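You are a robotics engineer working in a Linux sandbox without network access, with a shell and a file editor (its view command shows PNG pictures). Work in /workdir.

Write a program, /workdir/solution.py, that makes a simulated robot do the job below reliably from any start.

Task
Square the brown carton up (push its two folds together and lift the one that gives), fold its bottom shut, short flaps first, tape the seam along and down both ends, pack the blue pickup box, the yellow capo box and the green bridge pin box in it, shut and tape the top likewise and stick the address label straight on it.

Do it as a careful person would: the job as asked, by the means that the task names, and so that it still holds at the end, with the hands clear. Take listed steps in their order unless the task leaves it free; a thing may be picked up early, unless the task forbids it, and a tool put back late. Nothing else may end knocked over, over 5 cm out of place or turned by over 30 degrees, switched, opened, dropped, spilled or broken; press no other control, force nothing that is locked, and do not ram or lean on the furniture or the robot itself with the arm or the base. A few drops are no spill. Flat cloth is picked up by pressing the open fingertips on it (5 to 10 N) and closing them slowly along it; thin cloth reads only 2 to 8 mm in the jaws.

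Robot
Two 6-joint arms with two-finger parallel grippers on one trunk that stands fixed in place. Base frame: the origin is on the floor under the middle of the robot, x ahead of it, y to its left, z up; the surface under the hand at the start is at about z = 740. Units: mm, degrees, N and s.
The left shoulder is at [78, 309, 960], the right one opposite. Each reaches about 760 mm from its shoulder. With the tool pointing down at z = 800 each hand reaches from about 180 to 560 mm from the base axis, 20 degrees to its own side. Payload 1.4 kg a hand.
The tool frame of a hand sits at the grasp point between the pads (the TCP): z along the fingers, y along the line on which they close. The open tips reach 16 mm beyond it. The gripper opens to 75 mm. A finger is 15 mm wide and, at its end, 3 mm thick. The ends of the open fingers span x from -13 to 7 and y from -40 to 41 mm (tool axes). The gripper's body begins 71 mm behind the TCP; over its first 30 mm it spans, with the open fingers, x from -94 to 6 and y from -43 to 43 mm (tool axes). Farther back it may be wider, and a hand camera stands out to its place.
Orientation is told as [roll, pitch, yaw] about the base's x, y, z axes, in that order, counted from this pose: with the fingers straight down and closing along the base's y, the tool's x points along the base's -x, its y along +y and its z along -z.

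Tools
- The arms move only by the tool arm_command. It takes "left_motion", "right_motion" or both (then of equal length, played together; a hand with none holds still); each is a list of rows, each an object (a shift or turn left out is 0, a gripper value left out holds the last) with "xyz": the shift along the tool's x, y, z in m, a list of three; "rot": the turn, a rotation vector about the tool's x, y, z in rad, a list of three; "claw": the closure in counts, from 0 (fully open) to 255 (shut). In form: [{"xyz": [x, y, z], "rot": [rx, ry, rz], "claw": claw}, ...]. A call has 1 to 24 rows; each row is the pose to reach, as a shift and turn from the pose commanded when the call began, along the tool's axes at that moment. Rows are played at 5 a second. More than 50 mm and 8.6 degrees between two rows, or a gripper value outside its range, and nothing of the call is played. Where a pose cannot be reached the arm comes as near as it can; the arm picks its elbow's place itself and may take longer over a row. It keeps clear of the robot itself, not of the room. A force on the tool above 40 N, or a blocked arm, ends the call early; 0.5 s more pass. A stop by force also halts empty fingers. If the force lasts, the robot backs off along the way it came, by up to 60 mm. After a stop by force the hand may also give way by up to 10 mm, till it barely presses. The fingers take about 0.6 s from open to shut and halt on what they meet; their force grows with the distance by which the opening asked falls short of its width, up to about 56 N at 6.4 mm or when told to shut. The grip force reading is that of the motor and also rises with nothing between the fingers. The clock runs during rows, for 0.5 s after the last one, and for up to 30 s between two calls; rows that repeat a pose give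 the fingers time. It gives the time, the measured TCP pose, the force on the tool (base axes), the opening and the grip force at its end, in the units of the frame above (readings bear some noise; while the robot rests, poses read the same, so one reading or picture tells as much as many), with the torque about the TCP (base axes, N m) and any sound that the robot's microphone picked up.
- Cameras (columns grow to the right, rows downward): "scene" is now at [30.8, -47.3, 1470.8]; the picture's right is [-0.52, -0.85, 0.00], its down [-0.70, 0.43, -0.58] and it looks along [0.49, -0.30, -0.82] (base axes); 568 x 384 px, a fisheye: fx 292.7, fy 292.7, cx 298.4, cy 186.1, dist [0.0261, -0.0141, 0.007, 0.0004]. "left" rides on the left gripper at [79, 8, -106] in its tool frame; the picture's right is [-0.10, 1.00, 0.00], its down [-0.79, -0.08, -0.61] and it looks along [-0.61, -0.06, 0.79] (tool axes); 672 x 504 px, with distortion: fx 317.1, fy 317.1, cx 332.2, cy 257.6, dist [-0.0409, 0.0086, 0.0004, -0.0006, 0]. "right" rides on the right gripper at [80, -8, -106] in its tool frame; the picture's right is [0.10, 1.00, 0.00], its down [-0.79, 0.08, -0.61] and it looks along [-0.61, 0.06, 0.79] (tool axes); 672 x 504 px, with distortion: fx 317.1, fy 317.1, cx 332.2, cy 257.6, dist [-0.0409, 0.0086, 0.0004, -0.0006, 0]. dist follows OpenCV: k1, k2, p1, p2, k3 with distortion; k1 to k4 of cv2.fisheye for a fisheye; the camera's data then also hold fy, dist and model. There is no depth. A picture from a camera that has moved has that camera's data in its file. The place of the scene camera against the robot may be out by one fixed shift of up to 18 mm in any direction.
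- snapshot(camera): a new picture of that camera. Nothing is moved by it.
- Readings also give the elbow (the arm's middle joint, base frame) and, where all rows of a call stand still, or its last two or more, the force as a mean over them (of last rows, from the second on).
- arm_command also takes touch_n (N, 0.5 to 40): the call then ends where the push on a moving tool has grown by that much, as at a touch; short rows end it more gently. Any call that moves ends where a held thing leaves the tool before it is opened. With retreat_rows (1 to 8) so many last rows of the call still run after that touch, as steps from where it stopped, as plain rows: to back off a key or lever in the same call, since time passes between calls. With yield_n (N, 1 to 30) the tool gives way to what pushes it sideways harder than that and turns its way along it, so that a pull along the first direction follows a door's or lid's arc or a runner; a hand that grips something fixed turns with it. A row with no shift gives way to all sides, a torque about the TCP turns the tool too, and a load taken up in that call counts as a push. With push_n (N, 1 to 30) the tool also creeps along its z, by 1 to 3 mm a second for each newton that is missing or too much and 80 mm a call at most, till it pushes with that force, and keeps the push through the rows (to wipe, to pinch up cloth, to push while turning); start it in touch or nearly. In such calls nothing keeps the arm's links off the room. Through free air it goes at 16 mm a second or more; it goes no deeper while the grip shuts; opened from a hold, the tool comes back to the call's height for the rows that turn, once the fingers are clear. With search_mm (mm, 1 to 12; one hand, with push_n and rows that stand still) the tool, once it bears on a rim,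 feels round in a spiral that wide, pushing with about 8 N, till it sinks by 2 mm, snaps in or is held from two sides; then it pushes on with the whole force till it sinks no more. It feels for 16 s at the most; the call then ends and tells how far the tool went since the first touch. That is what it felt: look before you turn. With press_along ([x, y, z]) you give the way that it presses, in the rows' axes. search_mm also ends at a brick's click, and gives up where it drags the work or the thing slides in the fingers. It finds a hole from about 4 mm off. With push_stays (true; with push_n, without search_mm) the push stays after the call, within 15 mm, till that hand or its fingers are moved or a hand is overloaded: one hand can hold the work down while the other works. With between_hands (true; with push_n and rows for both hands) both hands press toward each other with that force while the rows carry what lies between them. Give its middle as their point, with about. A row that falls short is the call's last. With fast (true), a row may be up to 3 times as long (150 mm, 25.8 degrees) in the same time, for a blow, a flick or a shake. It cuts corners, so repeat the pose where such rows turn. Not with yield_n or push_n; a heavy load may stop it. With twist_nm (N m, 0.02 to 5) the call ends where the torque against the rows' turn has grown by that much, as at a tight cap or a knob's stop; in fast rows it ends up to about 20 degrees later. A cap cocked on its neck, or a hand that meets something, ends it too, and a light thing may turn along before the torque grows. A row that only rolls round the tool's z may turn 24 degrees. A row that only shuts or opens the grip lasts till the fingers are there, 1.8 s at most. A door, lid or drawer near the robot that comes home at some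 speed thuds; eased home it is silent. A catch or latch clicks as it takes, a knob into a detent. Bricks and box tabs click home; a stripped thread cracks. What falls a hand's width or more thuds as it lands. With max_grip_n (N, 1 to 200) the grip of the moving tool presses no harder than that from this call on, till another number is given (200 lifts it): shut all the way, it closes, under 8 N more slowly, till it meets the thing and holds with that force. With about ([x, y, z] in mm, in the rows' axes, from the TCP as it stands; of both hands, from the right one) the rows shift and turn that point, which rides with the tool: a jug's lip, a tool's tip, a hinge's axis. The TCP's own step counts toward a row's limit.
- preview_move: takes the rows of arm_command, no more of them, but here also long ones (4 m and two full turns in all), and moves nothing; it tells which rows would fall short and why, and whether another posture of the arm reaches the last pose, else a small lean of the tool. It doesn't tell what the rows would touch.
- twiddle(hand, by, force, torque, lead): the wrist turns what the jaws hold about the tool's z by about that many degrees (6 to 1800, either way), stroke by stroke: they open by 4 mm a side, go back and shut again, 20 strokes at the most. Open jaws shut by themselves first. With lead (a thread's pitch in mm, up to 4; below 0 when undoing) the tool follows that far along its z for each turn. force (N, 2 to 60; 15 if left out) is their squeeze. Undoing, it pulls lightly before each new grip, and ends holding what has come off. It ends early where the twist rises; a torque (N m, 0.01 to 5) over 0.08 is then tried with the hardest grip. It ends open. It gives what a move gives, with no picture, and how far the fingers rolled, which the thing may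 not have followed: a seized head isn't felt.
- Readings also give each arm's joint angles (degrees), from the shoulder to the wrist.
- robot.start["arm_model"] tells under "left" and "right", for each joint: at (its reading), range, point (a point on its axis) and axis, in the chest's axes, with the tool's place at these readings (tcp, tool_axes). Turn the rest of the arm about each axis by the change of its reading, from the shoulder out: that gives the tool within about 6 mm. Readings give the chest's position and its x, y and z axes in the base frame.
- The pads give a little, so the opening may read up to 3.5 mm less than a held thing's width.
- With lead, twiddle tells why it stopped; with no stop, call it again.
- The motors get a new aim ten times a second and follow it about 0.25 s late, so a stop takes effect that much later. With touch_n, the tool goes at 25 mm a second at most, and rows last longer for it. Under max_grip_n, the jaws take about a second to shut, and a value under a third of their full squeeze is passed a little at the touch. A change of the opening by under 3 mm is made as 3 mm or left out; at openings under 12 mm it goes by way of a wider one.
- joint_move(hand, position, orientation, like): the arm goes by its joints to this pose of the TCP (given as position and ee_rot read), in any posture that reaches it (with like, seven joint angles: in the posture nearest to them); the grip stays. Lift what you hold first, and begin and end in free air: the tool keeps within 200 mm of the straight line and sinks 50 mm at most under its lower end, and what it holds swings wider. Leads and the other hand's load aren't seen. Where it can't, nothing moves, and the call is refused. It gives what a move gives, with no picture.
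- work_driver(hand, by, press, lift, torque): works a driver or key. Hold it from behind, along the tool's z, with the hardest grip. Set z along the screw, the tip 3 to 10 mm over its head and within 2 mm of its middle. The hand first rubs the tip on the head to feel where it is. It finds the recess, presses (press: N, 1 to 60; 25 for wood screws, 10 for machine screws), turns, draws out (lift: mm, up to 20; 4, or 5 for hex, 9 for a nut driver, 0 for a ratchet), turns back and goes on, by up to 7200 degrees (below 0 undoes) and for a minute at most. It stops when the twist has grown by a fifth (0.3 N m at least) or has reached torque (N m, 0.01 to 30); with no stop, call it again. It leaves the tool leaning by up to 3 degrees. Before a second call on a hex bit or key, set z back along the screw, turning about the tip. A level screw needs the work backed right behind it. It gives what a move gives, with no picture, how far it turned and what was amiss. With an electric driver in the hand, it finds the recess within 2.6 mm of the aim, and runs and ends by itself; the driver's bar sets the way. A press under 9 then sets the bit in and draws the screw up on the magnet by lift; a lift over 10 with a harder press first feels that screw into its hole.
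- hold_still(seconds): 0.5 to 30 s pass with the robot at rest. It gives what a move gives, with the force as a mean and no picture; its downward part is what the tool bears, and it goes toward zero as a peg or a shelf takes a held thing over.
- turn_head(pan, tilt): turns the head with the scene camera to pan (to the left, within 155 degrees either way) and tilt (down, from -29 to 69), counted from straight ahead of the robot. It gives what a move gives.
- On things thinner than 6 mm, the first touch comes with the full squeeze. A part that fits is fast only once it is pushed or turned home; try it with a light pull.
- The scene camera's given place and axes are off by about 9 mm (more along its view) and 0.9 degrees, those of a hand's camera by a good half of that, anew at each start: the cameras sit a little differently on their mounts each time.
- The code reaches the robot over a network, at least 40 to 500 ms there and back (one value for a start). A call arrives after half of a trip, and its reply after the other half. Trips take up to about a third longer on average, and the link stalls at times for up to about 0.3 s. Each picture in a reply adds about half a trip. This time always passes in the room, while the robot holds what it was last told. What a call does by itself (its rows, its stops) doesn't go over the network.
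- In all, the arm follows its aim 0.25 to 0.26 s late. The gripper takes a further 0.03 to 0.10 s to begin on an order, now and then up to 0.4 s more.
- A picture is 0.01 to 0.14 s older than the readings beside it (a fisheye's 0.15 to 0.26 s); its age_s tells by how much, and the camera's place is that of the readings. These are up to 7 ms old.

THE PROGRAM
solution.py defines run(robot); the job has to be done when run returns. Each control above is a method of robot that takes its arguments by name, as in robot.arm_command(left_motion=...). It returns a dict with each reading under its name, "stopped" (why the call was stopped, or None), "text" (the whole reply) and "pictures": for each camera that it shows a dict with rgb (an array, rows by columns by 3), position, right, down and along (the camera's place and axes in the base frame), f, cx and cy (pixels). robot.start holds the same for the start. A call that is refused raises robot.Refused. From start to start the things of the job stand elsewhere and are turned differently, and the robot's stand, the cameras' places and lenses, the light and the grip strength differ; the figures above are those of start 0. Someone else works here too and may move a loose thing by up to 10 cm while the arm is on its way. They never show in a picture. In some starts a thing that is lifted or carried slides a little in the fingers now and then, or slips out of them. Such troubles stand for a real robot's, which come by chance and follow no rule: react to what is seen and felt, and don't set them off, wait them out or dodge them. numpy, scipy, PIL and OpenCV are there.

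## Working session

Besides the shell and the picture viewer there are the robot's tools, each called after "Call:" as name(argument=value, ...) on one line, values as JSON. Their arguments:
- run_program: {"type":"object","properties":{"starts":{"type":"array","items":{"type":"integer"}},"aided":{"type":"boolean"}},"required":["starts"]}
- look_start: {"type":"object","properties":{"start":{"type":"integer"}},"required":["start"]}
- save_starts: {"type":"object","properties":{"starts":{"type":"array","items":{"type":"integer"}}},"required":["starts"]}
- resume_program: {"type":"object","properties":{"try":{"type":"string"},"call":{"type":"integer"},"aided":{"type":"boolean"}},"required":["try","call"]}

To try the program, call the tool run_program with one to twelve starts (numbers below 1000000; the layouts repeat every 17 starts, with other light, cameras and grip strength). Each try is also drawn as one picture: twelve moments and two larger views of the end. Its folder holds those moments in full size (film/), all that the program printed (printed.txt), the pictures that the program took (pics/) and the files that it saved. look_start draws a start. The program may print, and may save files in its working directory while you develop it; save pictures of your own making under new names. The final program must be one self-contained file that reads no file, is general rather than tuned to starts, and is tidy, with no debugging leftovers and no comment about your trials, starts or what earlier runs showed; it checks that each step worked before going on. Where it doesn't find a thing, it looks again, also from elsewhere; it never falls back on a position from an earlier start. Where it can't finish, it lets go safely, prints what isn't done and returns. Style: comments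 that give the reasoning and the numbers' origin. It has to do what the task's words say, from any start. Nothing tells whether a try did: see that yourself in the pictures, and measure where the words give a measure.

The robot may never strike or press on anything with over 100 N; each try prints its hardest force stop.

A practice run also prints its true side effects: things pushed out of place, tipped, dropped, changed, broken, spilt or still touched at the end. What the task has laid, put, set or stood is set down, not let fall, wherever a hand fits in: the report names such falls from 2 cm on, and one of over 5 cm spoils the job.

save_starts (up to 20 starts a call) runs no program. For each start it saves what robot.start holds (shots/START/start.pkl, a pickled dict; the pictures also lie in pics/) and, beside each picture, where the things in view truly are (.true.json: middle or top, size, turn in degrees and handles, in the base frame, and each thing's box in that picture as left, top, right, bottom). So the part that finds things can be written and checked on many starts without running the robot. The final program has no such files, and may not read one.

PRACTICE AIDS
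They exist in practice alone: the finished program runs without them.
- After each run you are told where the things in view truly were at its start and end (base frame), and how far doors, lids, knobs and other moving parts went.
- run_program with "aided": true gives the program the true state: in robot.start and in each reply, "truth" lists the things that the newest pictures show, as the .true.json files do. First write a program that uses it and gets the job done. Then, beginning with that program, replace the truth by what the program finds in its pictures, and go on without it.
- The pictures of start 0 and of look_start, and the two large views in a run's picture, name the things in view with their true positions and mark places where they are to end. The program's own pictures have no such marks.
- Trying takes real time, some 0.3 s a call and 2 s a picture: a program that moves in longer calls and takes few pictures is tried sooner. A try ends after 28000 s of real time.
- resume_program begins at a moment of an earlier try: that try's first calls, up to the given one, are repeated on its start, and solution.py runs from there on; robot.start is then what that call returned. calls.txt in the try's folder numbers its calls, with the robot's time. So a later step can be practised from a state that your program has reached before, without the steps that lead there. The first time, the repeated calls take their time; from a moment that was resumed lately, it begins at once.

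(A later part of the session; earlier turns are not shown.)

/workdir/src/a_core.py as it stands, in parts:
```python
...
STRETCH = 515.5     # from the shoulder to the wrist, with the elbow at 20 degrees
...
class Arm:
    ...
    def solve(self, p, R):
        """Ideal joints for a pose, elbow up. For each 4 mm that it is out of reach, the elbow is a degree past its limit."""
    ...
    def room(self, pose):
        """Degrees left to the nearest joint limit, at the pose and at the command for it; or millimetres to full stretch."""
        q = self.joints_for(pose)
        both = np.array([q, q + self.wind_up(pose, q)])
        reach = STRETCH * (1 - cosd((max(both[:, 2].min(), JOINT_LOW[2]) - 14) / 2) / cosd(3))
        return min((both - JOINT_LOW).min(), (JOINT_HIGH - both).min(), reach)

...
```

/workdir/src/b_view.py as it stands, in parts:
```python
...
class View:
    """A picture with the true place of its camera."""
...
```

```bash
cd /workdir && cat src/h_pack.py src/i_run.py
```

```text
# ------------------------------------------------------ packing and labelling

# Each box's place: how far behind the seam it is set down, and how high above the table. The hand gets
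# into the carton only near its middle, and the short flaps need 6 cm at each end to be bent over. So
# the blue box is then shoved to the near wall, and the green one goes on the yellow one.
BERTHS = {"blue pickup box": (4, 7), "yellow capo box": (16, 7), "green bridge pin box": (16, 35)}


def taking(box, pitch, roll, flip, along=0):
    """The pose at which a hand holds a box across its width, by its upper 13 mm, so far toward the camera's side."""
    return tip_at(box.at(-along * cosd(flip), z=box.half[2] - 13), box.R @ rot_z(flip) @ rpy(roll, pitch, 0))


def span(box, flip):
    """The opening at which the jaws meet a box; turned against it, they do so with the edges of their 15 mm."""
    return (2 * box.half[1] + 15 * abs(sind(flip))) / abs(cosd(flip))


def over(pose):
    """The place from which a hand comes down to a box: above it, and a little back along its fingers."""
    return pose.shifted(55 * unit(Z - pose.R[:, 2]))


def box_balls(box, tool):
    """Balls round a box, in the frame of the tool that holds it."""
    inner = np.array(list(itertools.product((-1, 0, 1), (-1, 1), (-1, 1)))) * (box.half - 8)
    return np.column_stack([(box.p + inner @ box.R.T - tool.p) @ tool.R, np.full(len(inner), 10)])


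def shows_inside(views, carton, name):
    """Whether a box's colour shows on a patch of the carton's floor as large as half of its smallest side."""
    cells = np.stack(np.mgrid[-105:106:5, -25:-24, -70:71:5], -1).reshape(-1, 3) @ carton.R.T + carton.middle
    area = max(25 * (view.sees(cells, carton.blocks()) * view.paint(name.split()[0], view.pixels(cells))).sum() for view in views)
    DEV.note('inside', name, round(area))  #dev
    return area > np.prod(BOXES[name][1:]) / 2


class Packer(Taper):
    """The steps with the boxes and the label."""

    def taking_ease(self, arm, box, how, around):
        take = taking(box, *how)
        return ease(self.shape(arm, span(box, how[2]) + 14), [(take, around), (over(take), around)], -1)

    def pick(self, arm, name, how):
        def recheck(views):
            box = find_box(views, name, self.carton.blocks() + self.things([name]), self.boxes[name])
            if not box or np.linalg.norm(box.p - self.boxes[name].p) > 20 or abs(box.half - self.boxes[name].half).any():
                raise Trouble(f"the {name} is not where it was")
            self.boxes[name] = box
            DEV.watched(self, name)  #dev

        width = span(self.boxes[name], how[2])
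        self.approach(lambda: {arm: over(taking(self.boxes[name], *how))}, {arm: width + 14}, recheck)
        box = self.boxes[name]
        take = taking(box, *how)
        self.body.move({arm: take}, speed=60)
        self.seize(arm, name, 2 * box.half[1] - 6, width + 4, max_grip_n=30)
        del self.boxes[name]
        arm.load, self.carried = box_balls(box, take), (name, box, take)
        self.body.move({arm: over(take)}, speed=80)

    def put(self, arm, pose, up):
        """Sets down the box in a hand that is at pose + up, and goes back there."""
        body, (name, box, take) = self.body, self.carried
        body.move({arm: pose.shifted(up * 14 / up[2])}, speed=70)
        DEV.note('above', arm.pose.p - arm.goal.p)  #dev
        if arm.pose.apart(arm.goal)[0] > 14:
            body.move({arm: pose.shifted(up)}, speed=70)
            raise Trouble(f"something is in the way of the {name}")
        body.settle(arm, within=2)
        body.move({arm: pose.shifted(-2 * Z)}, speed=25)
        DEV.note('down', arm.pose.p - arm.goal.p)  #dev
        turned, arm.load = pose.R @ take.R.T, None
        self.boxes[name] = Block(pose.p + turned @ (box.p - take.p), rot_z(yaw_of(turned @ box.R)), 2 * box.half)
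        body.grip({arm: max(2 * box.half[1], arm.width + 3) + 7}, max_grip_n=200)
        body.move({arm: pose.shifted(up)}, speed=80)

    def relay(self, name, zone=()):
        """Moves a box to where the right hand can take it from straight above; or else just out of a zone."""
        box, around = self.boxes[name], self.around(without=[name])
        others = Obstacles([*self.things([name]), *self.carton.blocks(), *zone])

        def spots():
            grid = itertools.product(range(int(max(self.front + 55, 240)), 520, 20), range(-130, int(self.border) - 55, 20), range(0, 180, 30))
            for x, y, yaw in sorted(grid, key=lambda place: np.hypot(place[0] - 330, place[1])):
                spot = Block([x, y, box.p[2]], rot_z(yaw), 2 * box.half)
                if others.gaps(spot.skin())[1:].min() > 18:
                    handy = max(self.taking_ease(self.right, spot, (8, 0, flip, 12), around) for flip in (0, 180))
                    if handy > 0.6 or zone:
                        yield np.hypot(x - 330, y) / 300 + (1 - handy) / 4, spot

        grasps, options = [], []
        # A hand that is rolled by more than 16 degrees misses the upper edge of the flattest box.
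        for arm, pitch, roll, flip, twist in itertools.product(self.body.arms, range(-60, 61, 10), (0, 8, -8, 16, -16), (0, 180), (0, 14, -14, 26, -26)):
            found = self.taking_ease(arm, box, (pitch, roll, flip + twist), around) if span(box, twist) < OPEN - 10 else -1
            if found > -0.5:
                grasps.append((1 - found + abs(pitch) / 100 + abs(roll) / 25 + abs(twist) / 35, arm, (pitch, roll, flip + twist)))
        places = list(itertools.islice(spots(), 40))
        for cost, arm, how in sorted(grasps, key=lambda grasp: grasp[0])[:30]:
            shape = self.shape(arm, span(box, how[2]) + 7)
            for (far, spot), turned in itertools.product(places, (0, 180)):
                put = taking(spot, how[0], 0, how[2] + turned)
                options.append((cost + far, shape, [(put.shifted(up * Z), around) for up in (0, 55)], (arm, how, put)))
        arm, how, put = best_of(options, "move the " + name)
        DEV.note('dry', arm.name, how, put.p)  #dev
        self.pick(arm, name, how)
        self.travel({arm: put.shifted(55 * Z)})
        self.put(arm, put, 55 * Z)

    def contents(self):
        """The boxes in the carton."""
        carton = self.carton
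        return {name: Block(carton.middle + carton.R @ box.p, carton.R @ box.R, 2 * box.half) for name, box in self.packed.items()}

    def behind_seam(self, box):
        """How far the middle of a box, and its farthest corner, lie behind the seam."""
        depths = (box.skin() - self.carton.middle) @ np.cross(self.carton.way, Z)
        return depths.mean(), depths.max()

    def over_carton(self):
        """The right hand's pose for looking into the carton, with the camera toward its right end."""
        return tip_at(self.carton.middle + 150 * Z, leaning(np.cross(self.carton.way, Z), 3, -self.carton.way))

    def look_inside(self, name, near):
        """Finds a box in the carton, and counts it as packed if it is there."""
        self.travel({self.right: self.over_carton()}, {self.right: 0}, exact=False)
        views = self.glance(self.right)
        self.recheck_carton(views, False)
        carton, others = self.carton, [box for other, box in self.contents().items() if other != name]
        box = find_box(views, name, carton.blocks() + others, near, near.p[2] - near.half[2])
        self.packed.pop(name, None)
        if not box or (abs((box.p - carton.middle) @ carton.R) > [LONG / 2, TALL / 2, WIDE / 2]).any():
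            box = near if shows_inside(views, carton, name) else None
        if box:
            self.packed[name] = Block((box.p - carton.middle) @ carton.R, carton.R.T @ box.R, 2 * box.half)
            self.boxes.pop(name, None)
        DEV.watched(self, name)  #dev

    def pack(self, name, choosy):
        """Sets a box down in the carton, lengthwise and midway between its ends; or first fetches it.

        The hand is nearly as long and as wide as the carton. Leaning a little toward the robot, it keeps
        its wrist off the far flap.
        """
        arm, box, (lane, floor) = self.right, self.boxes.get(name), BERTHS[name]
        if not box or (abs((box.p - self.carton.middle) @ self.carton.R) < [LONG / 2, TALL, WIDE / 2]).all():
            # It has slipped from the hand, maybe into the carton.
            self.look_inside(name, box or Block(self.carton.middle - 30 * Z, axes(Z, self.carton.way), BOXES[name]))
            if name not in self.packed:
                raise Trouble(f"the {name} is not to be seen")
            return

        def berth(how, lean, sense, lane):
            """The hand's pose with the box in place, and the way up from there."""
            way, far, tilt = self.carton.way, np.cross(self.carton.way, Z), turn(-lean * self.carton.way)
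            edge = self.carton.middle + (lane - box.half[1]) * far + (floor - FACE) * Z
            tilted = Block(edge + tilt @ (box.half[1] * far + box.half[2] * Z), tilt @ axes(Z, sense * way), 2 * box.half)
            return taking(tilted, *how), (TALL + FLAP + 25 - floor) * Z + (1.4 * lean - lane) * far

        shape, around, options = self.shape(arm, 2 * box.half[1] + 7), self.around(without=[name]), []
        inside = Obstacles([*self.carton.blocks(), *self.contents().values()])
        for pitch, flip, along in itertools.product((8, 0), (0, 180), (0, 3, -3)):
            how = (pitch, 0, flip, 2 * pitch - 4 + along)
            found = self.taking_ease(arm, box, how, around)
            for lean, sense, aside in itertools.product((3, 7, 11), (1, -1), (0, 4)) if found > (0.2 if choosy else -0.5) else ():
                put, up = berth(how, lean, sense, lane + aside)
                options.append((lean / 100 + abs(along) / 50 + aside / 50 + (1 - found) / 2, shape,
                                [(put.shifted(t * up), inside) for t in (0, 1, 0.3, 0.6)], (how, lean, sense, lane + aside)))
        try:
            way = best_of(options, "pack the " + name, -0.25 if choosy else -1.2)
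        except Unreachable:
            return self.relay(name)
        self.pick(arm, name, way[0])
        self.approach(lambda: {arm: Pose.shifted(*berth(*way))}, None)
        self.put(arm, *berth(*way))
        self.look_inside(name, self.boxes[name])

    def shove(self, name):
        """Pushes a box in the carton against its near wall, and 4 mm on, for the arm's give."""
        body, arm, way = self.body, self.right, self.carton.way
        self.look_inside(name, self.contents()[name])
        if name not in self.packed:
            return
        box, far = self.contents()[name], np.cross(way, Z)
        middle, back = self.behind_seam(box)
        behind, end = min(back + 17, 52), 2 * box.half[1] - WIDE / 2 + 4

        def tips(w, up):
            lean = np.interp(w, (-10, 47), (3, 15))     # so the hand's body keeps to the middle
            return tip_at(self.carton.middle + w * far + 4 * way + (box.p[2] + box.half[2] + up - self.carton.middle[2]) * Z, leaning(far, lean, -way))

        body.move({arm: [Pose(tips(0.45 * behind, 110).p, tips(0.45 * behind, 0).R), tips(behind, 15), tips(behind, -12)]}, speed=60)
        body.move({arm: [tips((behind + end) / 2, -12).pushing(-0.4 * far), tips(end, -12).pushing(-0.7 * far)]}, speed=40)
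        body.settle(arm, within=3)
        body.move({arm: [tips(end + 8, 10), tips(0, 160)]}, speed=80)
        self.look_inside(name, Block(box.p + (box.half[1] - WIDE / 2 + 2 - middle) * far, box.R, 2 * box.half))

    # ---------------------------------------------------------------- the label

    def dab(self, s, up, force, lean, heading, spin):
        """The right hand's pose with its shut fingertips on the seam."""
        way = self.carton.way
        spot = self.carton.middle + s * way + (FACE + up) * Z
        return touching(spot, -Z, leaning(rot_z(heading) @ way, lean, -way) @ rot_z(spin)).pushing(-force * Z, spot)

    def dabbing(self, places, other=None):
        shape, around = self.shape(self.right, 0), self.around(other=other)
        return best_of([(abs(how[0] - 25) / 100 + abs(how[1]) / 200, shape, [(self.dab(*place, *how), around) for place in places], how)
                        for how in itertools.product((15, 25, 35, 45), range(-90, 31, 30), range(-180, 180, 45))], "press the label on")

    def press(self, places, how):
        """Presses on the seam at each place in turn, and stays on the last; wiping would drag the carton along."""
        body, arm = self.body, self.right
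        for k, s in enumerate(places):
            body.move({arm: [self.dab(s, 14, 0, *how) for s in places[max(k - 1, 0):k + 1]]}, speed=60)
            body.move({arm: [self.dab(s, 0, force, *how) for force in (0, 6)]}, speed=20)

    def stick_label(self):
        """Pulls the label off its feeder by the free end, and lays it along the seam, where the right hand presses it on."""
        body, left, right = self.body, self.left, self.right
        if not self.label:
            raise Trouble("the label is not to be seen")

        def pinch(spot, along, heading, dip, flip):
            """The left hand's pose on a label that runs along this way from the spot."""
            across = unit(np.cross(along, Z))
            R = np.column_stack([across, along, np.cross(across, along)]) @ rot_z(heading)
            return tip_at(spot, axes(cosd(dip) * R[:, 1] - sind(dip) * R[:, 2], flip * R[:, 0]))

        def grasp(depth, up, *how):
            return pinch(self.label.at(y=depth - self.label.half[1], z=up), self.label.R[:, 1], *how)

        def lay(s, up, tilt, *how):
            way = self.carton.way
            return pinch(self.carton.middle + s * way + (FACE + up) * Z, -cosd(tilt) * way - sind(tilt) * Z, *how)

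        def recheck(views):
            label = find_label(views, self.carton.blocks(), self.label)
            if not label or np.linalg.norm(label.p - self.label.p) > 20:
                raise Trouble("the label is not where it was")
            self.label = label
            DEV.watched(self, 'label')  #dev

        shape, around, options = self.shape(left, 26), self.around(without=["label"]), []
        for hold in itertools.product((0, 12, -12, 24, -24, 36, -36), (12, 20, 28), (1, -1)):
            options.append((abs(hold[0]) / 60 + hold[1] / 50, shape, [(grasp(*step, *hold), around) for step in ((14, 0), (-30, 0), (-75, 30))] +
                            [(lay(43, up, tilt, *hold), Obstacles([])) for up, tilt in ((10, 15), (110, -2))], hold))
        hold = best_of(options, "take the label")
        how = self.dabbing(((-120, 70, 0), (-40, 0, 6), (0, 0, 6)), (self.shape(left, 26), lay(43, 12, 15, *hold), lay(43, 110, -2, *hold)))
        self.travel({right: self.dab(-120, 70, 0, *how)}, {right: 0})
        self.approach(lambda: {left: grasp(-30, 0, *hold)}, {left: 26}, recheck)
        body.move({left: grasp(14, 0, *hold)}, speed=40)
        body.settle(left)
        body.grip({left: 0})
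        body.move({left: [grasp(depth, up, *hold) for depth, up in ((0, 4), (-30, 12), (-75, 30))]}, speed=30)
        # The label droops by 28 degrees; the hand dips with it as it sinks, so that the free end touches first.
        left.load = np.array([[0, 0, TIP + 50, 30], [0, 0, TIP + 90, 45.0]])
        self.approach(lambda: {left: lay(43, 110, -2, *hold)}, None, lambda views: self.recheck_carton(views, False))
        left.load = None
        DEV.in_hand(self, 'label')  #dev
        for up, tilt in ((70, 3), (45, 8), (25, 12), (13, 15)):
            body.move({left: lay(43, up, tilt, *hold)}, speed=25)
            body.settle(left)
        body.move({right: self.dab(-40, 40, 0, *how)}, speed=60)
        self.press((-40, -12), how)
        body.grip({left: 12})
        body.move({left: [lay(80, 16, 15, *hold), lay(130, 60, 15, *hold)]}, speed=25)
        body.move({right: [self.dab(-12, up, 0, *how) for up in (0, 60)]}, speed=60)

    def smooth_label(self):
        """Presses the label down along all of its length."""
        middle = (self.stuck.p - self.carton.middle) @ self.carton.way
        how = self.dabbing([(middle + s, up, force) for s in (-50, 50) for up, force in ((0, 6), (50, 0))])
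        self.travel({self.right: self.dab(middle - 50, 50, 0, *how)}, {self.right: 0})
        self.press(middle + np.linspace(-50, 50, 6), how)
        self.body.move({self.right: [self.dab(middle + 50, up, 0, *how) for up in (0, 50)]}, speed=60)
        self.smoothed = True


# --------------------------------------------------------------------- the job

class Job(Packer):
    """Chooses each step by what it sees, so that one that failed comes up again."""

    def __init__(self, robot):
        super().__init__(robot)
        self.tries = collections.Counter()

    def parking(self, which):
        name = f"move the gun for the {which}"
        if self.tries[name] < 3:
            goal = self.gun_spot()
            yield name, gun_apart(self.gun, goal) > (20, 35, 50)[self.tries[name]] or self.gun_room(self.gun) < 2, lambda: self.shift_gun(goal)

    def clearing(self):
        """The steps that take boxes out of the way: the left hand needs 6 cm beside the carton."""
        there = self.spot(self.carton.folded(90).placed(0, 0, 0, BOTTOM_UP), *FOR_SHORT_FLAPS, without=BOXES)
        zone = [Block(there.middle * [1, 1, 0] + TABLE * Z, rot_z(yaw_of(there.R)), [LONG + 120, WIDE + 30, 200])]
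        for name, box in self.boxes.items():
            yield f"move the {name}", not self.tries[f"move the {name}"] and room_between([box], zone) < 0, lambda: self.relay(name, zone)

    def closing(self, end):
        """The steps that shut and tape an end: the name of each, whether it is due, and how to do it."""
        carton, which = self.carton, "top" if end > 0 else "bottom"
        angles = {side: carton.flaps[side, end] for side in carton.SIDES}

        def placing(work, goal, due=False):
            name = f"place the carton for {work}"
            return name, self.tries[name] < 2 and (due or off_place(carton, goal) > 35), lambda: self.slide(goal)

        yield from self.parking(which)
        if max(angles["front"], angles["back"]) < 30:
            for arm in (self.right, self.left):
                yield f"fold the {arm.name} {which} flap", angles[arm.name] < 66, lambda: self.fold_short(arm)
            for side in ("left", "right"):      # below 80 degrees, a short flap jams the long ones
                name = f"crease the {side} {which} flap"
                yield name, angles[side] < (180, 82, 76, 76, 76)[self.tries[name]], lambda: self.crease(side)
        for side in (carton.far_side, carton.near_side):
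            name = f"fold the {side} {which} flap"
            if angles[side] < (41, 35, 30, 30, 30)[self.tries[name]]:
                yield placing(f"its long {which} flaps", self.spot_for_long_flaps(carton))
                yield name, True, lambda: self.fold_long(side, self.spot_for_tape(carton) if side == carton.near_side else carton)
        goal = self.spot_for_tape(carton)
        here, there = (self.taping(place, self.things(["gun"]))[0] for place in (carton, goal))
        yield placing(f"taping its {which}", goal, here < min(0.2, there - 0.2))
        yield f"tape the {which}", True, self.tape

    def steps(self):
        """All steps that are left, in their order."""
        carton = self.carton
        if not self.taped:
            if carton.roll == LYING:
                yield from self.parking("bottom")
                yield from self.clearing()
                name = "square the carton up"
                yield name, carton.square < (74 if self.tries[name] < 2 else 55), lambda: self.square_up((0, 0, 1.3, -1.3, 0)[self.tries[name]])
                yield "stand the carton up", True, lambda: self.stand_up(self.tries["stand the carton up"] < 3)
            yield "turn the bottom up", carton.roll != BOTTOM_UP, lambda: self.tip_over(BOTTOM_UP)
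            yield from self.closing(-1)
        if 1 not in self.taped:
            yield f"turn the carton from {carton.roll} degrees", carton.roll != UPRIGHT, lambda: self.tip_over(UPRIGHT)
            for name in BOXES:
                yield "pack the " + name, name not in self.packed, lambda: self.pack(name, self.tries["pack the " + name] < 2)
                if len(self.packed) == 1 and self.tries["make room"] < 3:
                    yield "make room", self.behind_seam(self.contents()[name])[1] > -19, lambda: self.shove(name)
            yield from self.closing(1)
        yield "stick the label on", not self.stuck, self.stick_label
        yield "smooth the label", not self.smoothed, self.smooth_label
        if gun_apart(self.gun, self.gun_home) > 25:
            goal = self.spot(carton, *FOR_SHORT_FLAPS)
            name = "make room for the gun"
            yield name, self.tries[name] < 2 and room_between(carton.blocks(), gun_blocks(self.gun_home)) < 35, lambda: self.slide(goal)
            yield "put the gun back", True, lambda: self.shift_gun(self.gun_home)

    def back_off(self, arm):
        """Moves a hand that is close to something by 5 cm, to where it has most room."""
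        other = self.other(arm)
        shape, around = self.shape(arm), self.around(other=(self.shape(other), other.goal))
        ways = [arm.goal.shifted(50 * unit(up * Z - back * arm.goal.R[:, 2] + out * X))
                for up, back, out in ((0.3, 1, 0), (1, 1, 0), (1, 0, 0), (1, 0, 0.6))]
        ways = [way for way in ways if arm.room(way) > 0]
        if ways and around.spare(shape, arm.goal) < 15:
            self.body.move({arm: max(ways, key=lambda way: around.spare(shape, way))}, speed=50)

    def let_go(self):
        """After a step was broken off: slackens the arms, backs them off, and sets down what they carry."""
        body = self.body
        for arm in body.arms:
            if arm.load is not None and arm.width < 12:     # it has slipped out
                arm.load, arm.weight, self.held = None, 0.0, None if arm is self.right else self.held
        empty = [arm for arm in body.arms if arm.load is None]
        for arms, step in ((body.arms, lambda arm: body.move({arm: arm.pose})),
                           (empty, lambda arm: body.grip({arm: max(arm.width + 12, 20)}, max_grip_n=200)),
                           (body.arms, self.back_off),
                           (empty, lambda arm: self.travel({arm: lookout(arm)}, exact=False))):
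            for arm in arms:
                with contextlib.suppress(Trouble, body.robot.Refused):      # the next move may still come off
                    step(arm)
        for arm in body.arms:
            if self.held and arm is self.right:
                self.put_gun_down()
            elif arm.load is not None:
                take = self.carried[2]
                self.travel({arm: over(take)})
                self.put(arm, take, over(take).p - take.p)

    def work(self):
        """Does the job. Returns the step that it gave up on, if any."""
        shaken = False
        while True:
            try:
                if shaken:
                    self.let_go()
                self.watch(thoroughly=shaken)
                name, step = next(((name, step) for name, due, step in self.steps() if due), (None, None))
                if not name or self.tries[name] >= 4:
                    return name
                self.tries[name] += 1
                DEV.step(self, name)  #dev
                shaken = False
                step()
                if self.expected:
                    self.carton, self.expected = self.expected, self.carton
            except (Trouble, self.body.robot.Refused) as trouble:
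                print(f"{trouble}; letting go and looking again")
                DEV.note(DEV.n, 'TROUBLE', trouble)  #dev
                shaken += 1
                if shaken > 4:
                    return "get its hands free"

    def undone(self):
        return [stage for stage, done in (("square the carton up, fold its bottom shut and tape it", -1 in self.taped),
                                          *(("pack the " + name, name in self.packed) for name in BOXES),
                                          ("shut and tape the top", 1 in self.taped), ("stick the label on", self.smoothed)) if not done]


def run(robot):
    job = Job(robot)
    try:
        job.survey()
        failed = job.work()
    except (Trouble, robot.Refused) as trouble:
        failed = f"look the station over ({trouble})"
    if failed:
        print(f"The robot could not {failed}. Not done: {'; '.join(job.undone() or [failed])}.")
    else:
        print("The carton is packed, taped and labelled.")
```

```bash
cd /workdir
cp -r src bak/src_101; cat src/d_things.py; cat dev/devlib.py
```

```text
# ------------------------------------------------------------ finding the things
# Each finder returns what it found, or None. near is where the thing was last; without it, or if the
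# thing is no longer there, the whole of the area is searched.

BOXES = {"blue pickup box": (100, 52, 36), "yellow capo box": (95, 48, 28), "green bridge pin box": (70, 42, 26)}
LABEL, LABEL_HEIGHT = (76, 114, 0.2), 75.0
AREA = ((170, -750), (760, 350))    # what the arms reach of the table
SURE = 0.6      # a fit is believed if this share of its rim is seen; true ones have 0.8 or more, false ones 0.4


def yaw_of(R):
    return atan2d(R[1, 0], R[0, 0])


def find_box(views, name, others, near=None, floor=TABLE):
    """A box standing on any of its faces, with x along its length and z up."""
    paint, size = name.split()[0], BOXES[name]

    def place(sides, starts, rise=2.0):
        def model(x):
            return [Block([x[0], x[1], floor + sides[2] / 2 + x[3]], rot_z(x[2]), sides)]
        x, share = best_fit(model, ([*start, 0] for start in starts), [7, 7, 14, rise], views, [paint], others, 7)
        DEV.note('box', name, sides, x, round(share, 2))  #dev
        return share, model(x)[0] if share else None

    best = place(2 * near.half, [[*near.p[:2], yaw_of(near.R)]]) if near else (0, None)
    for i, j, k in ((0, 1, 2), (0, 2, 1), (1, 2, 0)):
        if best[0] < 0.75:
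            sides = (size[i], size[j], size[k])
            plan = [Block([0, 0, floor + sides[2] / 2], np.eye(3), sides)]
            starts = candidates(views, paint, plan, *AREA, np.arange(0, 180, 12), others, 3)
            best = max(best, place(sides, starts), key=lambda found: found[0])
    return best[1] if best[0] > SURE else None


def loose_flaps(carton, taped):
    """The flaps that are neither taped down nor under the carton."""
    return [key for key in carton.flaps if key[1] not in taped and carton.flap(*key).p[2] > TABLE + 45]


def fit_carton(views, like, taped, others, wide):
    """The carton near the one given, up to about wide mm and half as many degrees off; and its share."""
    flaps = loose_flaps(like, taped)

    def carton(x):
        bent = Carton(like.p, like.R, x[4], {**like.flaps, **dict(zip(flaps, x[5:]))})
        return bent.set_down(x[:2], rot_z(x[2]) @ rot_x(like.roll), x[3])

    shear = 0.2 if like.square < 8 else 1.0 if taped else 0.6 * wide
    x, share = fit(lambda x: carton(x).blocks(), [*like.middle[:2], yaw_of(like.R), 0, like.square, *map(like.flaps.get, flaps)],
                   [wide, wide, wide / 2.5, 1.5, shear] + [4] * len(flaps), views, ["card"], others, 12)
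    return carton(x), share


def evidence(views, carton, others):
    """How well the carton's edges show. One within it may fail to, where both its sides are lit alike; its rim can't."""
    total = 0.0
    for outline in (Outline(view, carton.blocks(), others, 12) for view in views):
        if len(outline.block):
            seen = outline.edges(["card"], 2, 1)[1][:, 0]
            total += np.where(outline.rim, np.interp(seen, (0.05, 0.3), (-2.5, 1)), np.interp(seen, (0.08, 0.3), (-1, 1))).sum()
    return total


def flap_angle(views, carton, key, others):
    """The angle of a flap at which the carton's edges show best; where little shows, it stays as expected."""
    return max(np.arange(-12.0, 101, 4),
               key=lambda angle: evidence(views, carton.bent({key: angle}), others) - min(abs(angle - carton.flaps[key]) / 4, 10))


def find_carton(views, likes, taped, others, anywhere=False):
    """The carton, in one of the states that are expected, else shifted or rolled over."""
    def refined(like, wide):
        carton, share = fit_carton(views, like, taped, others, wide)
        if share > 0.3:
            for key in loose_flaps(carton, taped):
                if key[1] == carton.upper_end and carton.roll in (UPRIGHT, BOTTOM_UP):
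                    carton = carton.bent({key: flap_angle(views, carton, key, others)})
            carton, share = fit_carton(views, carton, taped, others, 5)
        DEV.note('carton', round(share, 2), carton.middle, carton.roll)  #dev
        return carton, share

    def elsewhere(like):
        skin = (np.vstack([block.skin() for block in like.blocks()]) - like.middle * [1, 1, 0]) @ rot_z(yaw_of(like.R))
        low, high = np.percentile(skin, (5, 92), axis=0)
        plan = [Block((low + high) / 2, np.eye(3), high - low)]
        return [like.placed(*place) for place in candidates(views, "card", plan, (200, -450), (680, 150), np.arange(-135, -30, 9), others, 2)]

    def guesses():
        """Cartons to start from, how far off each may be, and by how much its share must be better to count."""
        if not anywhere:
            yield from ((like, 10, 0) for like in likes)
        yield from ((guess, 10, 0) for like in likes for guess in elsewhere(like))
        yield from ((like, 25, 0) for like in likes)
        last = likes[-1]
        if last.roll == LYING and not taped:
            yield from ((guess, 10, 0.05) for square in (2, 30, 55, 80) for guess in elsewhere(last.folded(square)))
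        if last.square > 50:
            yield from ((guess, 10, 0.15) for roll in (90, 180, 270) for guess in elsewhere(last.placed(0, 0, -90, last.roll + roll)))

    best, merit = None, 0.0
    for guess, wide, doubt in guesses():
        if merit > 0.8 - doubt:
            break
        carton, share = refined(guess, wide)
        if share > SURE and share - doubt > merit:
            best, merit = carton, share - doubt
    if best and taped == {-1} and max(best.flaps[side, 1] for side in best.SIDES) < 25:
        # With its top flaps straight, it has the same outline when it is rolled half round.
        twin = best.bent({(side, 1): 0 for side in best.SIDES}).set_down(best.middle + (FLAP - CARD) * best.R[:, 1], best.R @ rot_x(180))
        twin, _ = fit_carton(views, twin, taped, others, 8)
        best = max(best, twin, key=lambda carton: evidence(views, carton, others))
    return best


def gun_marks(gun):
    """What the fits know of the gun: the top of its roll, hub, knob and roller, and the handle."""
    def at(x, y, z):
        return gun.p + gun.R @ [x, y, z]
    return [Disc(at(*ROLL[:2], 24), gun.R, 53), Disc(at(*ROLL[:2], 24.5), gun.R, 37), Disc(at(*ROLL[:2], 28.5), gun.R, 13.8),
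            Disc(at(1, 0, 24.5), gun.R, ROLLER), Block(at(-228, 33, 0), gun.R, [130, 21, 29])]


GUN_PAINTS = ["card", "red", "red", "dark", "red"]


def find_gun(views, others, near=None):
    """The gun lying on its plate."""
    def lying(x):
        return Pose(np.array([x[0], x[1], TABLE + 28 + x[3]]) - rot_z(x[2]) @ ROLL, rot_z(x[2]))

    def starts():
        if near:
            yield [*(near.p + near.R @ ROLL)[:2], yaw_of(near.R), 0]
        red = [Block([0, 0, TABLE + 45], np.eye(3), [62, 62, 1]), Block([-126, -27, 0], np.eye(3), [130, 24, 1])]
        for start in candidates(views, "red", red, *AREA, np.arange(-180, 180, 8), others, 3):
            yield [*start, 0]

    x, share = best_fit(lambda x: gun_marks(lying(x)), starts(), [7, 7, 4, 2], views, GUN_PAINTS, others, 7, 0.7)
    DEV.note('gun', x, round(share, 2))  #dev
    return lying(x) if share > SURE else None


def find_gun_in_hand(view, hand, near):
    """The gun's pose in the frame of the hand, whose jaws leave it free to slide and to turn between them."""
    def held(x):
        R = near.R @ rot_y(x[3])
        return Pose(near.p + near.R @ (HANDLE + x[:3]) - R @ HANDLE, R)

    x, share = best_fit(lambda x: gun_marks(Pose(hand.p + hand.R @ held(x).p, hand.R @ held(x).R)),
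                        ([0, 0, 0, degrees] for degrees in (0, 10, -10)), [6, 1, 4, 5], [view], GUN_PAINTS, step=4, ample=SURE)
    DEV.note('      held', x, round(share, 2))  #dev
    return held(x) if share > SURE - 0.1 else None


def find_label(views, others, near=None):
    """The label on its feeder, with y pointing away from its free end."""
    def model(x):
        return [Block([x[0], x[1], TABLE + LABEL_HEIGHT + x[3]], rot_z(x[2]), LABEL)]

    def starts():
        if near:
            yield [*near.p[:2], yaw_of(near.R), 0]
        for start in candidates(views, "white", model([0, 0, 0, 0]), (420, -150), AREA[1], np.arange(-150, -29, 8), others, 3):
            yield [*start, 0]

    x, share = best_fit(model, starts(), [6, 6, 5, 2], views, ["white"], others, 7)
    DEV.note('label', x, round(share, 2))  #dev
    return model(x)[0] if share > SURE + 0.1 else None


def find_stuck_label(views, carton, others):
    """The label on the top of the shut carton."""
    def model(x):
        return [Block(carton.middle + [x[0], x[1], FACE + 0.5], rot_z(yaw_of(carton.R) + 90 + x[2]), LABEL)]

    x, share = best_fit(model, ([*s * carton.way[:2], 0] for s in (0, 25, -25)), [8, 8, 5], views, ["white"], others, 7)
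    DEV.note('stuck label', x, round(share, 2))  #dev
    return model(x)[0] if share > SURE else None


def feeder_under(label):
    return Block(label.at(y=27, z=-LABEL_HEIGHT / 2), label.R, [120, 118, LABEL_HEIGHT])


def round_label(label):
    """A block round the label's free end, which sticks to whatever brushes it."""
    return Block(label.at(y=-34, z=-10), label.R, [LABEL[0] + 16, 60, 36])


def find_leaflet(spots, views):
    """The leaflet behind the carton. Its plane, leaning back by 27 degrees, holds most of the raised spots."""
    spots = spots[(spots[:, 2] > TABLE + 20) & (spots[:, 0] > 400) & (spots[:, 1] < 250) & (spots[:, 1] > -650)]
    best = (0, None, None)
    for yaw in np.arange(-120, -60, 1.0):
        depth = spots @ rot_z(yaw) @ rot_x(-27)[:, 1]
        on = abs(depth - depth[:, None]) < 4
        best = max(best, (on.sum(1).max(), yaw, spots[on[on.sum(1).argmax()]]), key=lambda found: found[0])
    _, yaw, on = best
    across, depth = np.median(on @ rot_z(yaw) @ rot_x(-27), 0)[:2]

    def model(x):
        R = rot_z(yaw) @ rot_x(-27)
        middle = R @ [across + x[0], depth + x[1], (TABLE + 133 - depth * R[2, 1]) / R[2, 2]]
        return [Block(middle, rot_z(x[2]) @ R, [420, 2, 297])]

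    x, share = best_fit(model, ([shift, 0, 0] for shift in (40, 80, 0, 120)), [20, 3, 2], views, ["white"], step=25, ample=0.6)
    DEV.note('leaflet', x, round(share, 2))  #dev
    return model(x)[0]


def find_station(views, others):
    """x of the table's front edge and y of the station's left border, from the blue mat beyond that border."""
    blue, cells = from_above(views, "blue mat", TABLE, (130, -50), (620, 500), others)
    along = np.median(blue[cells[:, 0, 0] > 400], 0)
    j = 5 + np.argmax([np.minimum(along[j:j + 5], 0.6).mean() - along[:j].max() - along[j - 5:j].mean() for j in range(5, len(along) - 5)])
    strip = blue[:, j + 1:j + 5].mean(1)
    i = np.argmax(np.convolve(strip, np.ones(6) / 6, "valid") > 0.4)
    return cells[i, 0, 0] - 12, cells[0, j, 1] - 10


import os, time, warnings, base64, traceback
warnings.simplefilter('ignore')
np.set_printoptions(precision=1, suppress=True, linewidth=200)
def I(v): return '[' + ' '.join(f'{x:.0f}' for x in np.round(v) + 0) + ']'
def brief(m, flaps=True):
    return f"{I(m.middle)} y{yaw_of(m.R):.0f} r{m.roll} sq{m.square:.0f} " + ' '.join(f"{k[0][0].upper()}{'BT'[k[1] > 0]}{v:.0f}" for k, v in m.flaps.items() if abs(v) > 2.5 and flaps)
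class Dev:
    """development hooks: logging, state saving for resume"""
    def __init__(s):
        s.f = open('log.txt', 'w', buffering=1) if os.path.exists('.link') else None
        s.tr = open('trace.txt', 'w', buffering=1) if s.f else None
        s.n = 0; s.truth = {}; s.states = {}; s.t0 = time.time(); s.gauge = None; s.job = None; s.seen = None; s.stop_at = None; s.aided = False; s.want = False
    def note(s, *a): print(*a, file=s.f)
    def hook(s, robot):
        dev = s
        class Proxy:
            start = robot.start; Refused = robot.Refused
            def __getattr__(p, name):
                def g(**kw):
                    dev.n += 1; r = getattr(robot, name)(**kw); dev.eat(r); return r
                return g
        s.eat(robot.start); return Proxy()
    def eat(s, r):
        for t in r.get('truth') or []: s.truth[t['name']] = dict(t, n=s.n); s.aided = True
    def moved(s, b, paths):
        r = b.reply
        if s.f: print(s.n, *[f"{a.name[0]} tip {I(a.goal.p + TIP * a.goal.R[:, 2])} err {I(a.pose.p + TIP * a.pose.R[:, 2] - a.goal.p - TIP * a.goal.R[:, 2])} {a.pose.apart(a.goal)[1]:.0f}d want {I(a.goal.force)} F {I(a.force_at(a.pose.p + TIP * a.pose.R[:, 2]))} read {I(r[a.name + '_contact_force'])} w{a.width:.0f} lag{a.told.apart(a.chain(a.q)[2])[0]:.0f} |" for a in paths], file=s.tr)
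        if r['stopped']: s.note(s.n, 'STOP', r['stopped'][:110])
        extra = [l for l in r['text'].split('\n') if any(w in l for w in ('thud', 'short', 'clear of', 'snap', 'leant'))]
        if extra: s.note(s.n, 'TEXT', extra)
    def pack(s, job):
        b = job.body; robot, reply = b.robot, b.reply; b.robot = None; b.reply = {k: v for k, v in reply.items() if k not in ('pictures', 'truth')}
        try: return dumps(dict(job=job, gauge=s.gauge, seen=s.seen))
        finally: b.robot, b.reply = robot, reply
    def step(s, job, name):
        s.note(f'== {s.n} {name} #{job.tries[name]} ({time.time() - s.t0:.0f} s)')
        job.tries[name] -= 1; s.states[s.n] = (name, s.pack(job)); job.tries[name] += 1
        if s.f: pickle.dump(s.states, open('states.pkl', 'wb'))
        if s.stop_at and s.stop_at(job, name): raise SystemExit
    def looked(s, b, cam, r):
        c = r['pictures'][cam]; k = 1 if cam == 'scene' else -1
        cv2.imwrite(f'v{s.n:04d}{cam[0]}.jpg', c['rgb'][::k, ::k, ::-1], [1, 90])
        d = dict(c); d['rgb'] = cv2.imencode('.png', c['rgb'])[1]
        pickle.dump(dict(n=s.n, cam=cam, pic=d, truth=r.get('truth'), state=s.pack(s.job)), open(f'q{s.n:04d}.pkl', 'wb'))
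    def chose(s, what, e, score):
        if e == -np.inf: return s.note('choose', what, 'NONE')
        shape, st, ans = s.best; txt = ''
        if e < 0.3:
            k = int(np.argmin([ease(shape, [x]) for x in st])); txt = f'station {k}/{len(st)} ' + why(st[k][1], shape, st[k][0])
        s.note('choose', what, round(e, 2), [x for x in ans if np.isscalar(x)] if isinstance(ans, tuple) else ans, txt)
    def surveyed(s, job, error):
        s.note('survey dz', error[2].round(1), 'front', job.front, 'border', job.border, 'leaflet', I(job.leaflet.p), 'gun', job.gun and I(job.gun.p), 'label', job.label and I(job.label.p), list(job.boxes))
        if not s.aided: return
        pairs = [(b.p, s.truth[k]['centre']) for k, b in job.boxes.items() if k in s.truth] + [(job.carton.wall('front').p, s.truth['brown carton']['centre'])]
        if job.gun and 'red tape gun' in s.truth: pairs.append((job.gun.p + job.gun.R @ [-141.5, 50.3, 1], s.truth['red tape gun']['centre']))
        a, t = np.array(pairs, float).transpose(1, 0, 2); a0, t0 = a.mean(0), t.mean(0); a, t = a - a0, t - t0
        R = rot_z(atan2d((t[:, 0] * a[:, 1] - t[:, 1] * a[:, 0]).sum(), (t[:, :2] * a[:, :2]).sum())); s.gauge = (R, (a0 - R @ t0) * [1, 1, 0])
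        s.note('gauge', (a0 - t0).round(1), round(yaw_of(R), 2), 'res', abs(a - t @ R.T).max(0).round(1))
    def at(s, p): return s.gauge[0] @ np.array(p, float) + s.gauge[1]
    def true_carton(s, like):
        """the carton as the truth has it, in the calibration's frame"""
        fresh = {k[13:]: t for k, t in s.truth.items() if k.startswith('brown carton') and t['n'] >= s.n - 2}
        if len(fresh) < 3: return None
        old = s.seen or like
        a = next((t['now'] if k != 'back wall' else 180 - t['now'] for k, t in fresh.items() if k.endswith('wall')), old.square)
        flaps = {**old.flaps, **{(k.split()[0], 1 if 'top' in k else -1): t['now'] for k, t in fresh.items() if k.endswith('flap')}}
        def res(x, R):
            m = Carton(x[:3], turn(x[3:]) @ R, a, flaps)
            r = [(m.wall(k.split()[0] if k else 'front') if not k.endswith('flap') else m.flap(k.split()[0], 1 if 'top' in k else -1)).p - s.at(t['centre']) for k, t in fresh.items() if k != 'inside']
            return np.r_[np.ravel(r), x[3:] * 1e-3]
        f, R = min(((least_squares(res, np.r_[c.p, 0, 0, 0], args=(c.R,)), c.R) for c in (like, old)), key=lambda r: r[0].cost)
        m = s.seen = Carton(f.x[:3], turn(f.x[3:]) @ R, a, flaps); m.fresh = [k for k in fresh if k.endswith('flap')]; return m
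    def watched(s, job, what, arm=None):
        if arm: return s.note('     ', s.n, what, *[f'{a.name[0]} err {I(a.pose.p - a.goal.p)} F {I(a.force_at(a.pose.p + TIP * a.pose.R[:, 2]))}' for a in job.body.arms if a is arm or a.goal.force.any()])
        c = job.carton; txt = ''
        if s.gauge:
            def off(name, p):
                t = s.truth.get(name); return I(p - s.at(t['centre'])) if t and t['n'] >= s.n - 2 else None
            if what in ('watch', 'close'):
                m = s.true_carton(c)
                if m:
                    bad = [f"{k[0][0].upper()}{'BT'[k[1] > 0]}{v:.0f}" for k, v in m.flaps.items() if abs(v - c.flaps[k]) > 5 and f"{k[0]} {'top' if k[1] > 0 else 'bottom'} flap" in m.fresh]
                    txt = f'| err {I(c.middle - m.middle)} {I(turn_of(c.R @ m.R.T))} sq{c.square - m.square:.0f} ' + ('TRUE ' + ' '.join(bad) if bad else '')
            elif what == 'gun': txt = f"gun err {off('red tape gun', job.gun.p + job.gun.R @ [-141.5, 50.3, 1])}"
            elif what == 'label': txt = f"label err {off('address label', job.label.p)}"
            elif what in job.boxes or what in job.packed:
                t = s.truth.get(what); txt = f'err {off(what, {**job.boxes, **job.contents()}[what].p)}'
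                if what in job.packed and t: txt += f" in carton {I((s.at(t['centre']) - c.middle) @ c.R)} yaw {t['yaw'] - yaw_of(c.R):.0f} tilt {t['tilt']} age {s.n - t['n']}"
        s.note('  ', s.n, what, brief(c) if what in ('watch', 'close') else '', txt)
    def peek(s, job, what):
        if not (s.f and s.aided and s.peeking): return
        job.body.look('scene'); w = [t['now'] if 'back' not in k else 180 - t['now'] for k, t in s.truth.items() if k.startswith('brown carton') and k.endswith('wall') and 'now' in t and t['n'] == s.n]
        s.note('      peek', s.n, what, w[:1], *[I(a.force_at(a.pose.p + TIP * a.pose.R[:, 2])) for a in job.body.arms])
    peeking = False
    def opening(s, job, push, most): pass
    def rolled(s, job, step):
        R = job.right; e = (R.pose.p + R.pose.R @ job.held.p - R.goal.p - R.goal.R @ job.held.p); w = job.carton.way
        s.note('     ', s.n, 'roll', I(step), 'err', I([e @ w, e @ np.cross(w, Z), e[2]]), 'w', R.width, 'L', I(job.left.pose.p - job.left.goal.p), len(job.body.heard))
    def in_hand(s, job, what):
        job.glance(job.right) if what != 'label' else job.glance(job.left, job.right)
        t = s.truth.get('red tape gun'); R = job.right.pose
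        if what == 'label' or not s.gauge or not t or t['n'] < s.n - 1: return s.note('  ', s.n, 'in hand', what, s.truth.get('address label') if what == 'label' else '')
        G = Pose(R.p + R.R @ job.held.p, R.R @ job.held.R)
        s.note('  ', s.n, 'in hand', what, 'centre', I((s.at(t['centre']) - G.p) @ G.R - [-141.5, 50.3, 1]), 'handle', I((s.at(t['handles'][0]) - G.p) @ G.R - [-235, 32, 1]), 'tilt', t['tilt'], round(np.degrees(np.arccos(G.R[2, 2]))), 'w', job.right.width)
def dumps(o):
    import io
    class P(pickle.Pickler):
        def reducer_override(p, x):
            if type(x).__name__ in ('Job', 'Body', 'Arm', 'Pose', 'Block', 'Carton'): return dict, (), None, None, iter([('__class', type(x).__name__), *x.__dict__.items()])
            return NotImplemented
    f = io.BytesIO(); P(f).dump(o); return f.getvalue()
def loads(b):
    done = {}
    def conv(x):
        if id(x) in done: return done[id(x)]
        if isinstance(x, dict) and '__class' in x:
            o = done[id(x)] = object.__new__(globals()[x['__class']]); o.__dict__.update(dict(eases={}, stuck=None, smoothed=False) if x['__class'] == 'Job' else {}); o.__dict__.update({k: conv(v) for k, v in x.items() if k != '__class'}); return o
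        if type(x) is dict: return {k: conv(v) for k, v in x.items()}
        if type(x) in (list, tuple): return type(x)(map(conv, x))
        return x
    raw = pickle.loads(b); return conv(raw)
def why(obs,shape,pose):
    points, radii, room = shape.spheres(pose)
    gap = obs.gaps(points)-radii-shape.want
    b,k=np.unravel_index(gap.argmin(),gap.shape)
    o=f'room {shape.arm.room(pose):.0f} q{I(shape.arm.joints_for(pose))} gap {gap.min():.0f} to {b} {I(obs.p[b])} by {I(shape.balls[k]) if k<len(shape.balls) else k-len(shape.balls)}'
    told=shape.spheres(pose,True)[0]; deck=(obs.gaps(told,slice(1,2))[0]-np.where(radii==LENS,28,13)-radii).min()
    if deck<5: o+=f' deck {deck:.0f}'
    if obs.other:
        for t in (False,True):
            p,_,room=shape.spheres(pose,t); m,r,its=obs.other[t]; d=cdist(p,m)-r-radii[:,None]-np.maximum(room[:,None],its)
            o+=f' other{int(t)} {d.min():.0f}'
    return o
def overlay(scale=2, most=3, pad=25):
    """crops of the last fit: green = matched, red = not; big = rim"""
    outlines, own, ok, sd = DEV.fitted; ims = []; k = 0; order = np.argsort([-len(o.block) for o in outlines])[:most]
    for i, o in enumerate(outlines):
        good = ok[k:k + len(o.block)]; k += len(o.block)
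        if i not in order: continue
        lo = np.maximum(o.pixels.min(0) - pad, 0).astype(int); hi = (o.pixels.max(0) + pad).astype(int)
        im = o.view.rgb[lo[1]:hi[1], lo[0]:hi[0]]; s = min(440 / im.shape[1], 330 / im.shape[0]); im = cv2.resize(im, None, fx=s, fy=s, interpolation=cv2.INTER_CUBIC)
        for p, g, r in zip((o.pixels - lo + .5) * s - .5, good, o.rim): cv2.circle(im, tuple((p * 16).astype(int)), 24 if r else 10, (0, 255, 0) if g else (255, 0, 0), -1, cv2.LINE_AA, 4)
        if o.view.arm: im = im[::-1, ::-1]
        t = np.zeros((330, 440, 3), np.uint8); t[:im.shape[0], :im.shape[1]] = im[:330, :440]; ims.append(t)
    return np.hstack(ims + [np.zeros((330, 440, 3), np.uint8)] * (most - len(ims)))[..., ::-1]
RESUME = None
DEV = Dev()
def dev_job(robot):
    robot = DEV.hook(robot)
    if RESUME:
        d = loads(base64.b64decode(RESUME[1])); job = DEV.job = d['job']; DEV.n, DEV.gauge, DEV.seen = RESUME[0], d['gauge'], d['seen']
        job.body.robot = robot; job.body.take(robot.start)
    else:
        job = DEV.job = Job(robot); job.survey()
    return job
def dev_run(robot, stop_at=None):
    DEV.stop_at = stop_at
    try:
        job = dev_job(robot); left = job.work(); DEV.note('END', left, DEV.n, round(time.time() - DEV.t0), 'clock', job.body.reply['clock']); print('END', left)
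        t = DEV.truth.get('address label')
        if t and DEV.gauge: DEV.note('label', I((DEV.at(t['centre']) - job.carton.middle) @ job.carton.R), 'yaw', t['yaw'] - yaw_of(job.carton.R), t['tilt'], t['size'])
    except SystemExit: DEV.note('END stop')
    except Exception: DEV.note('END crash', traceback.format_exc()); print('crash')
```

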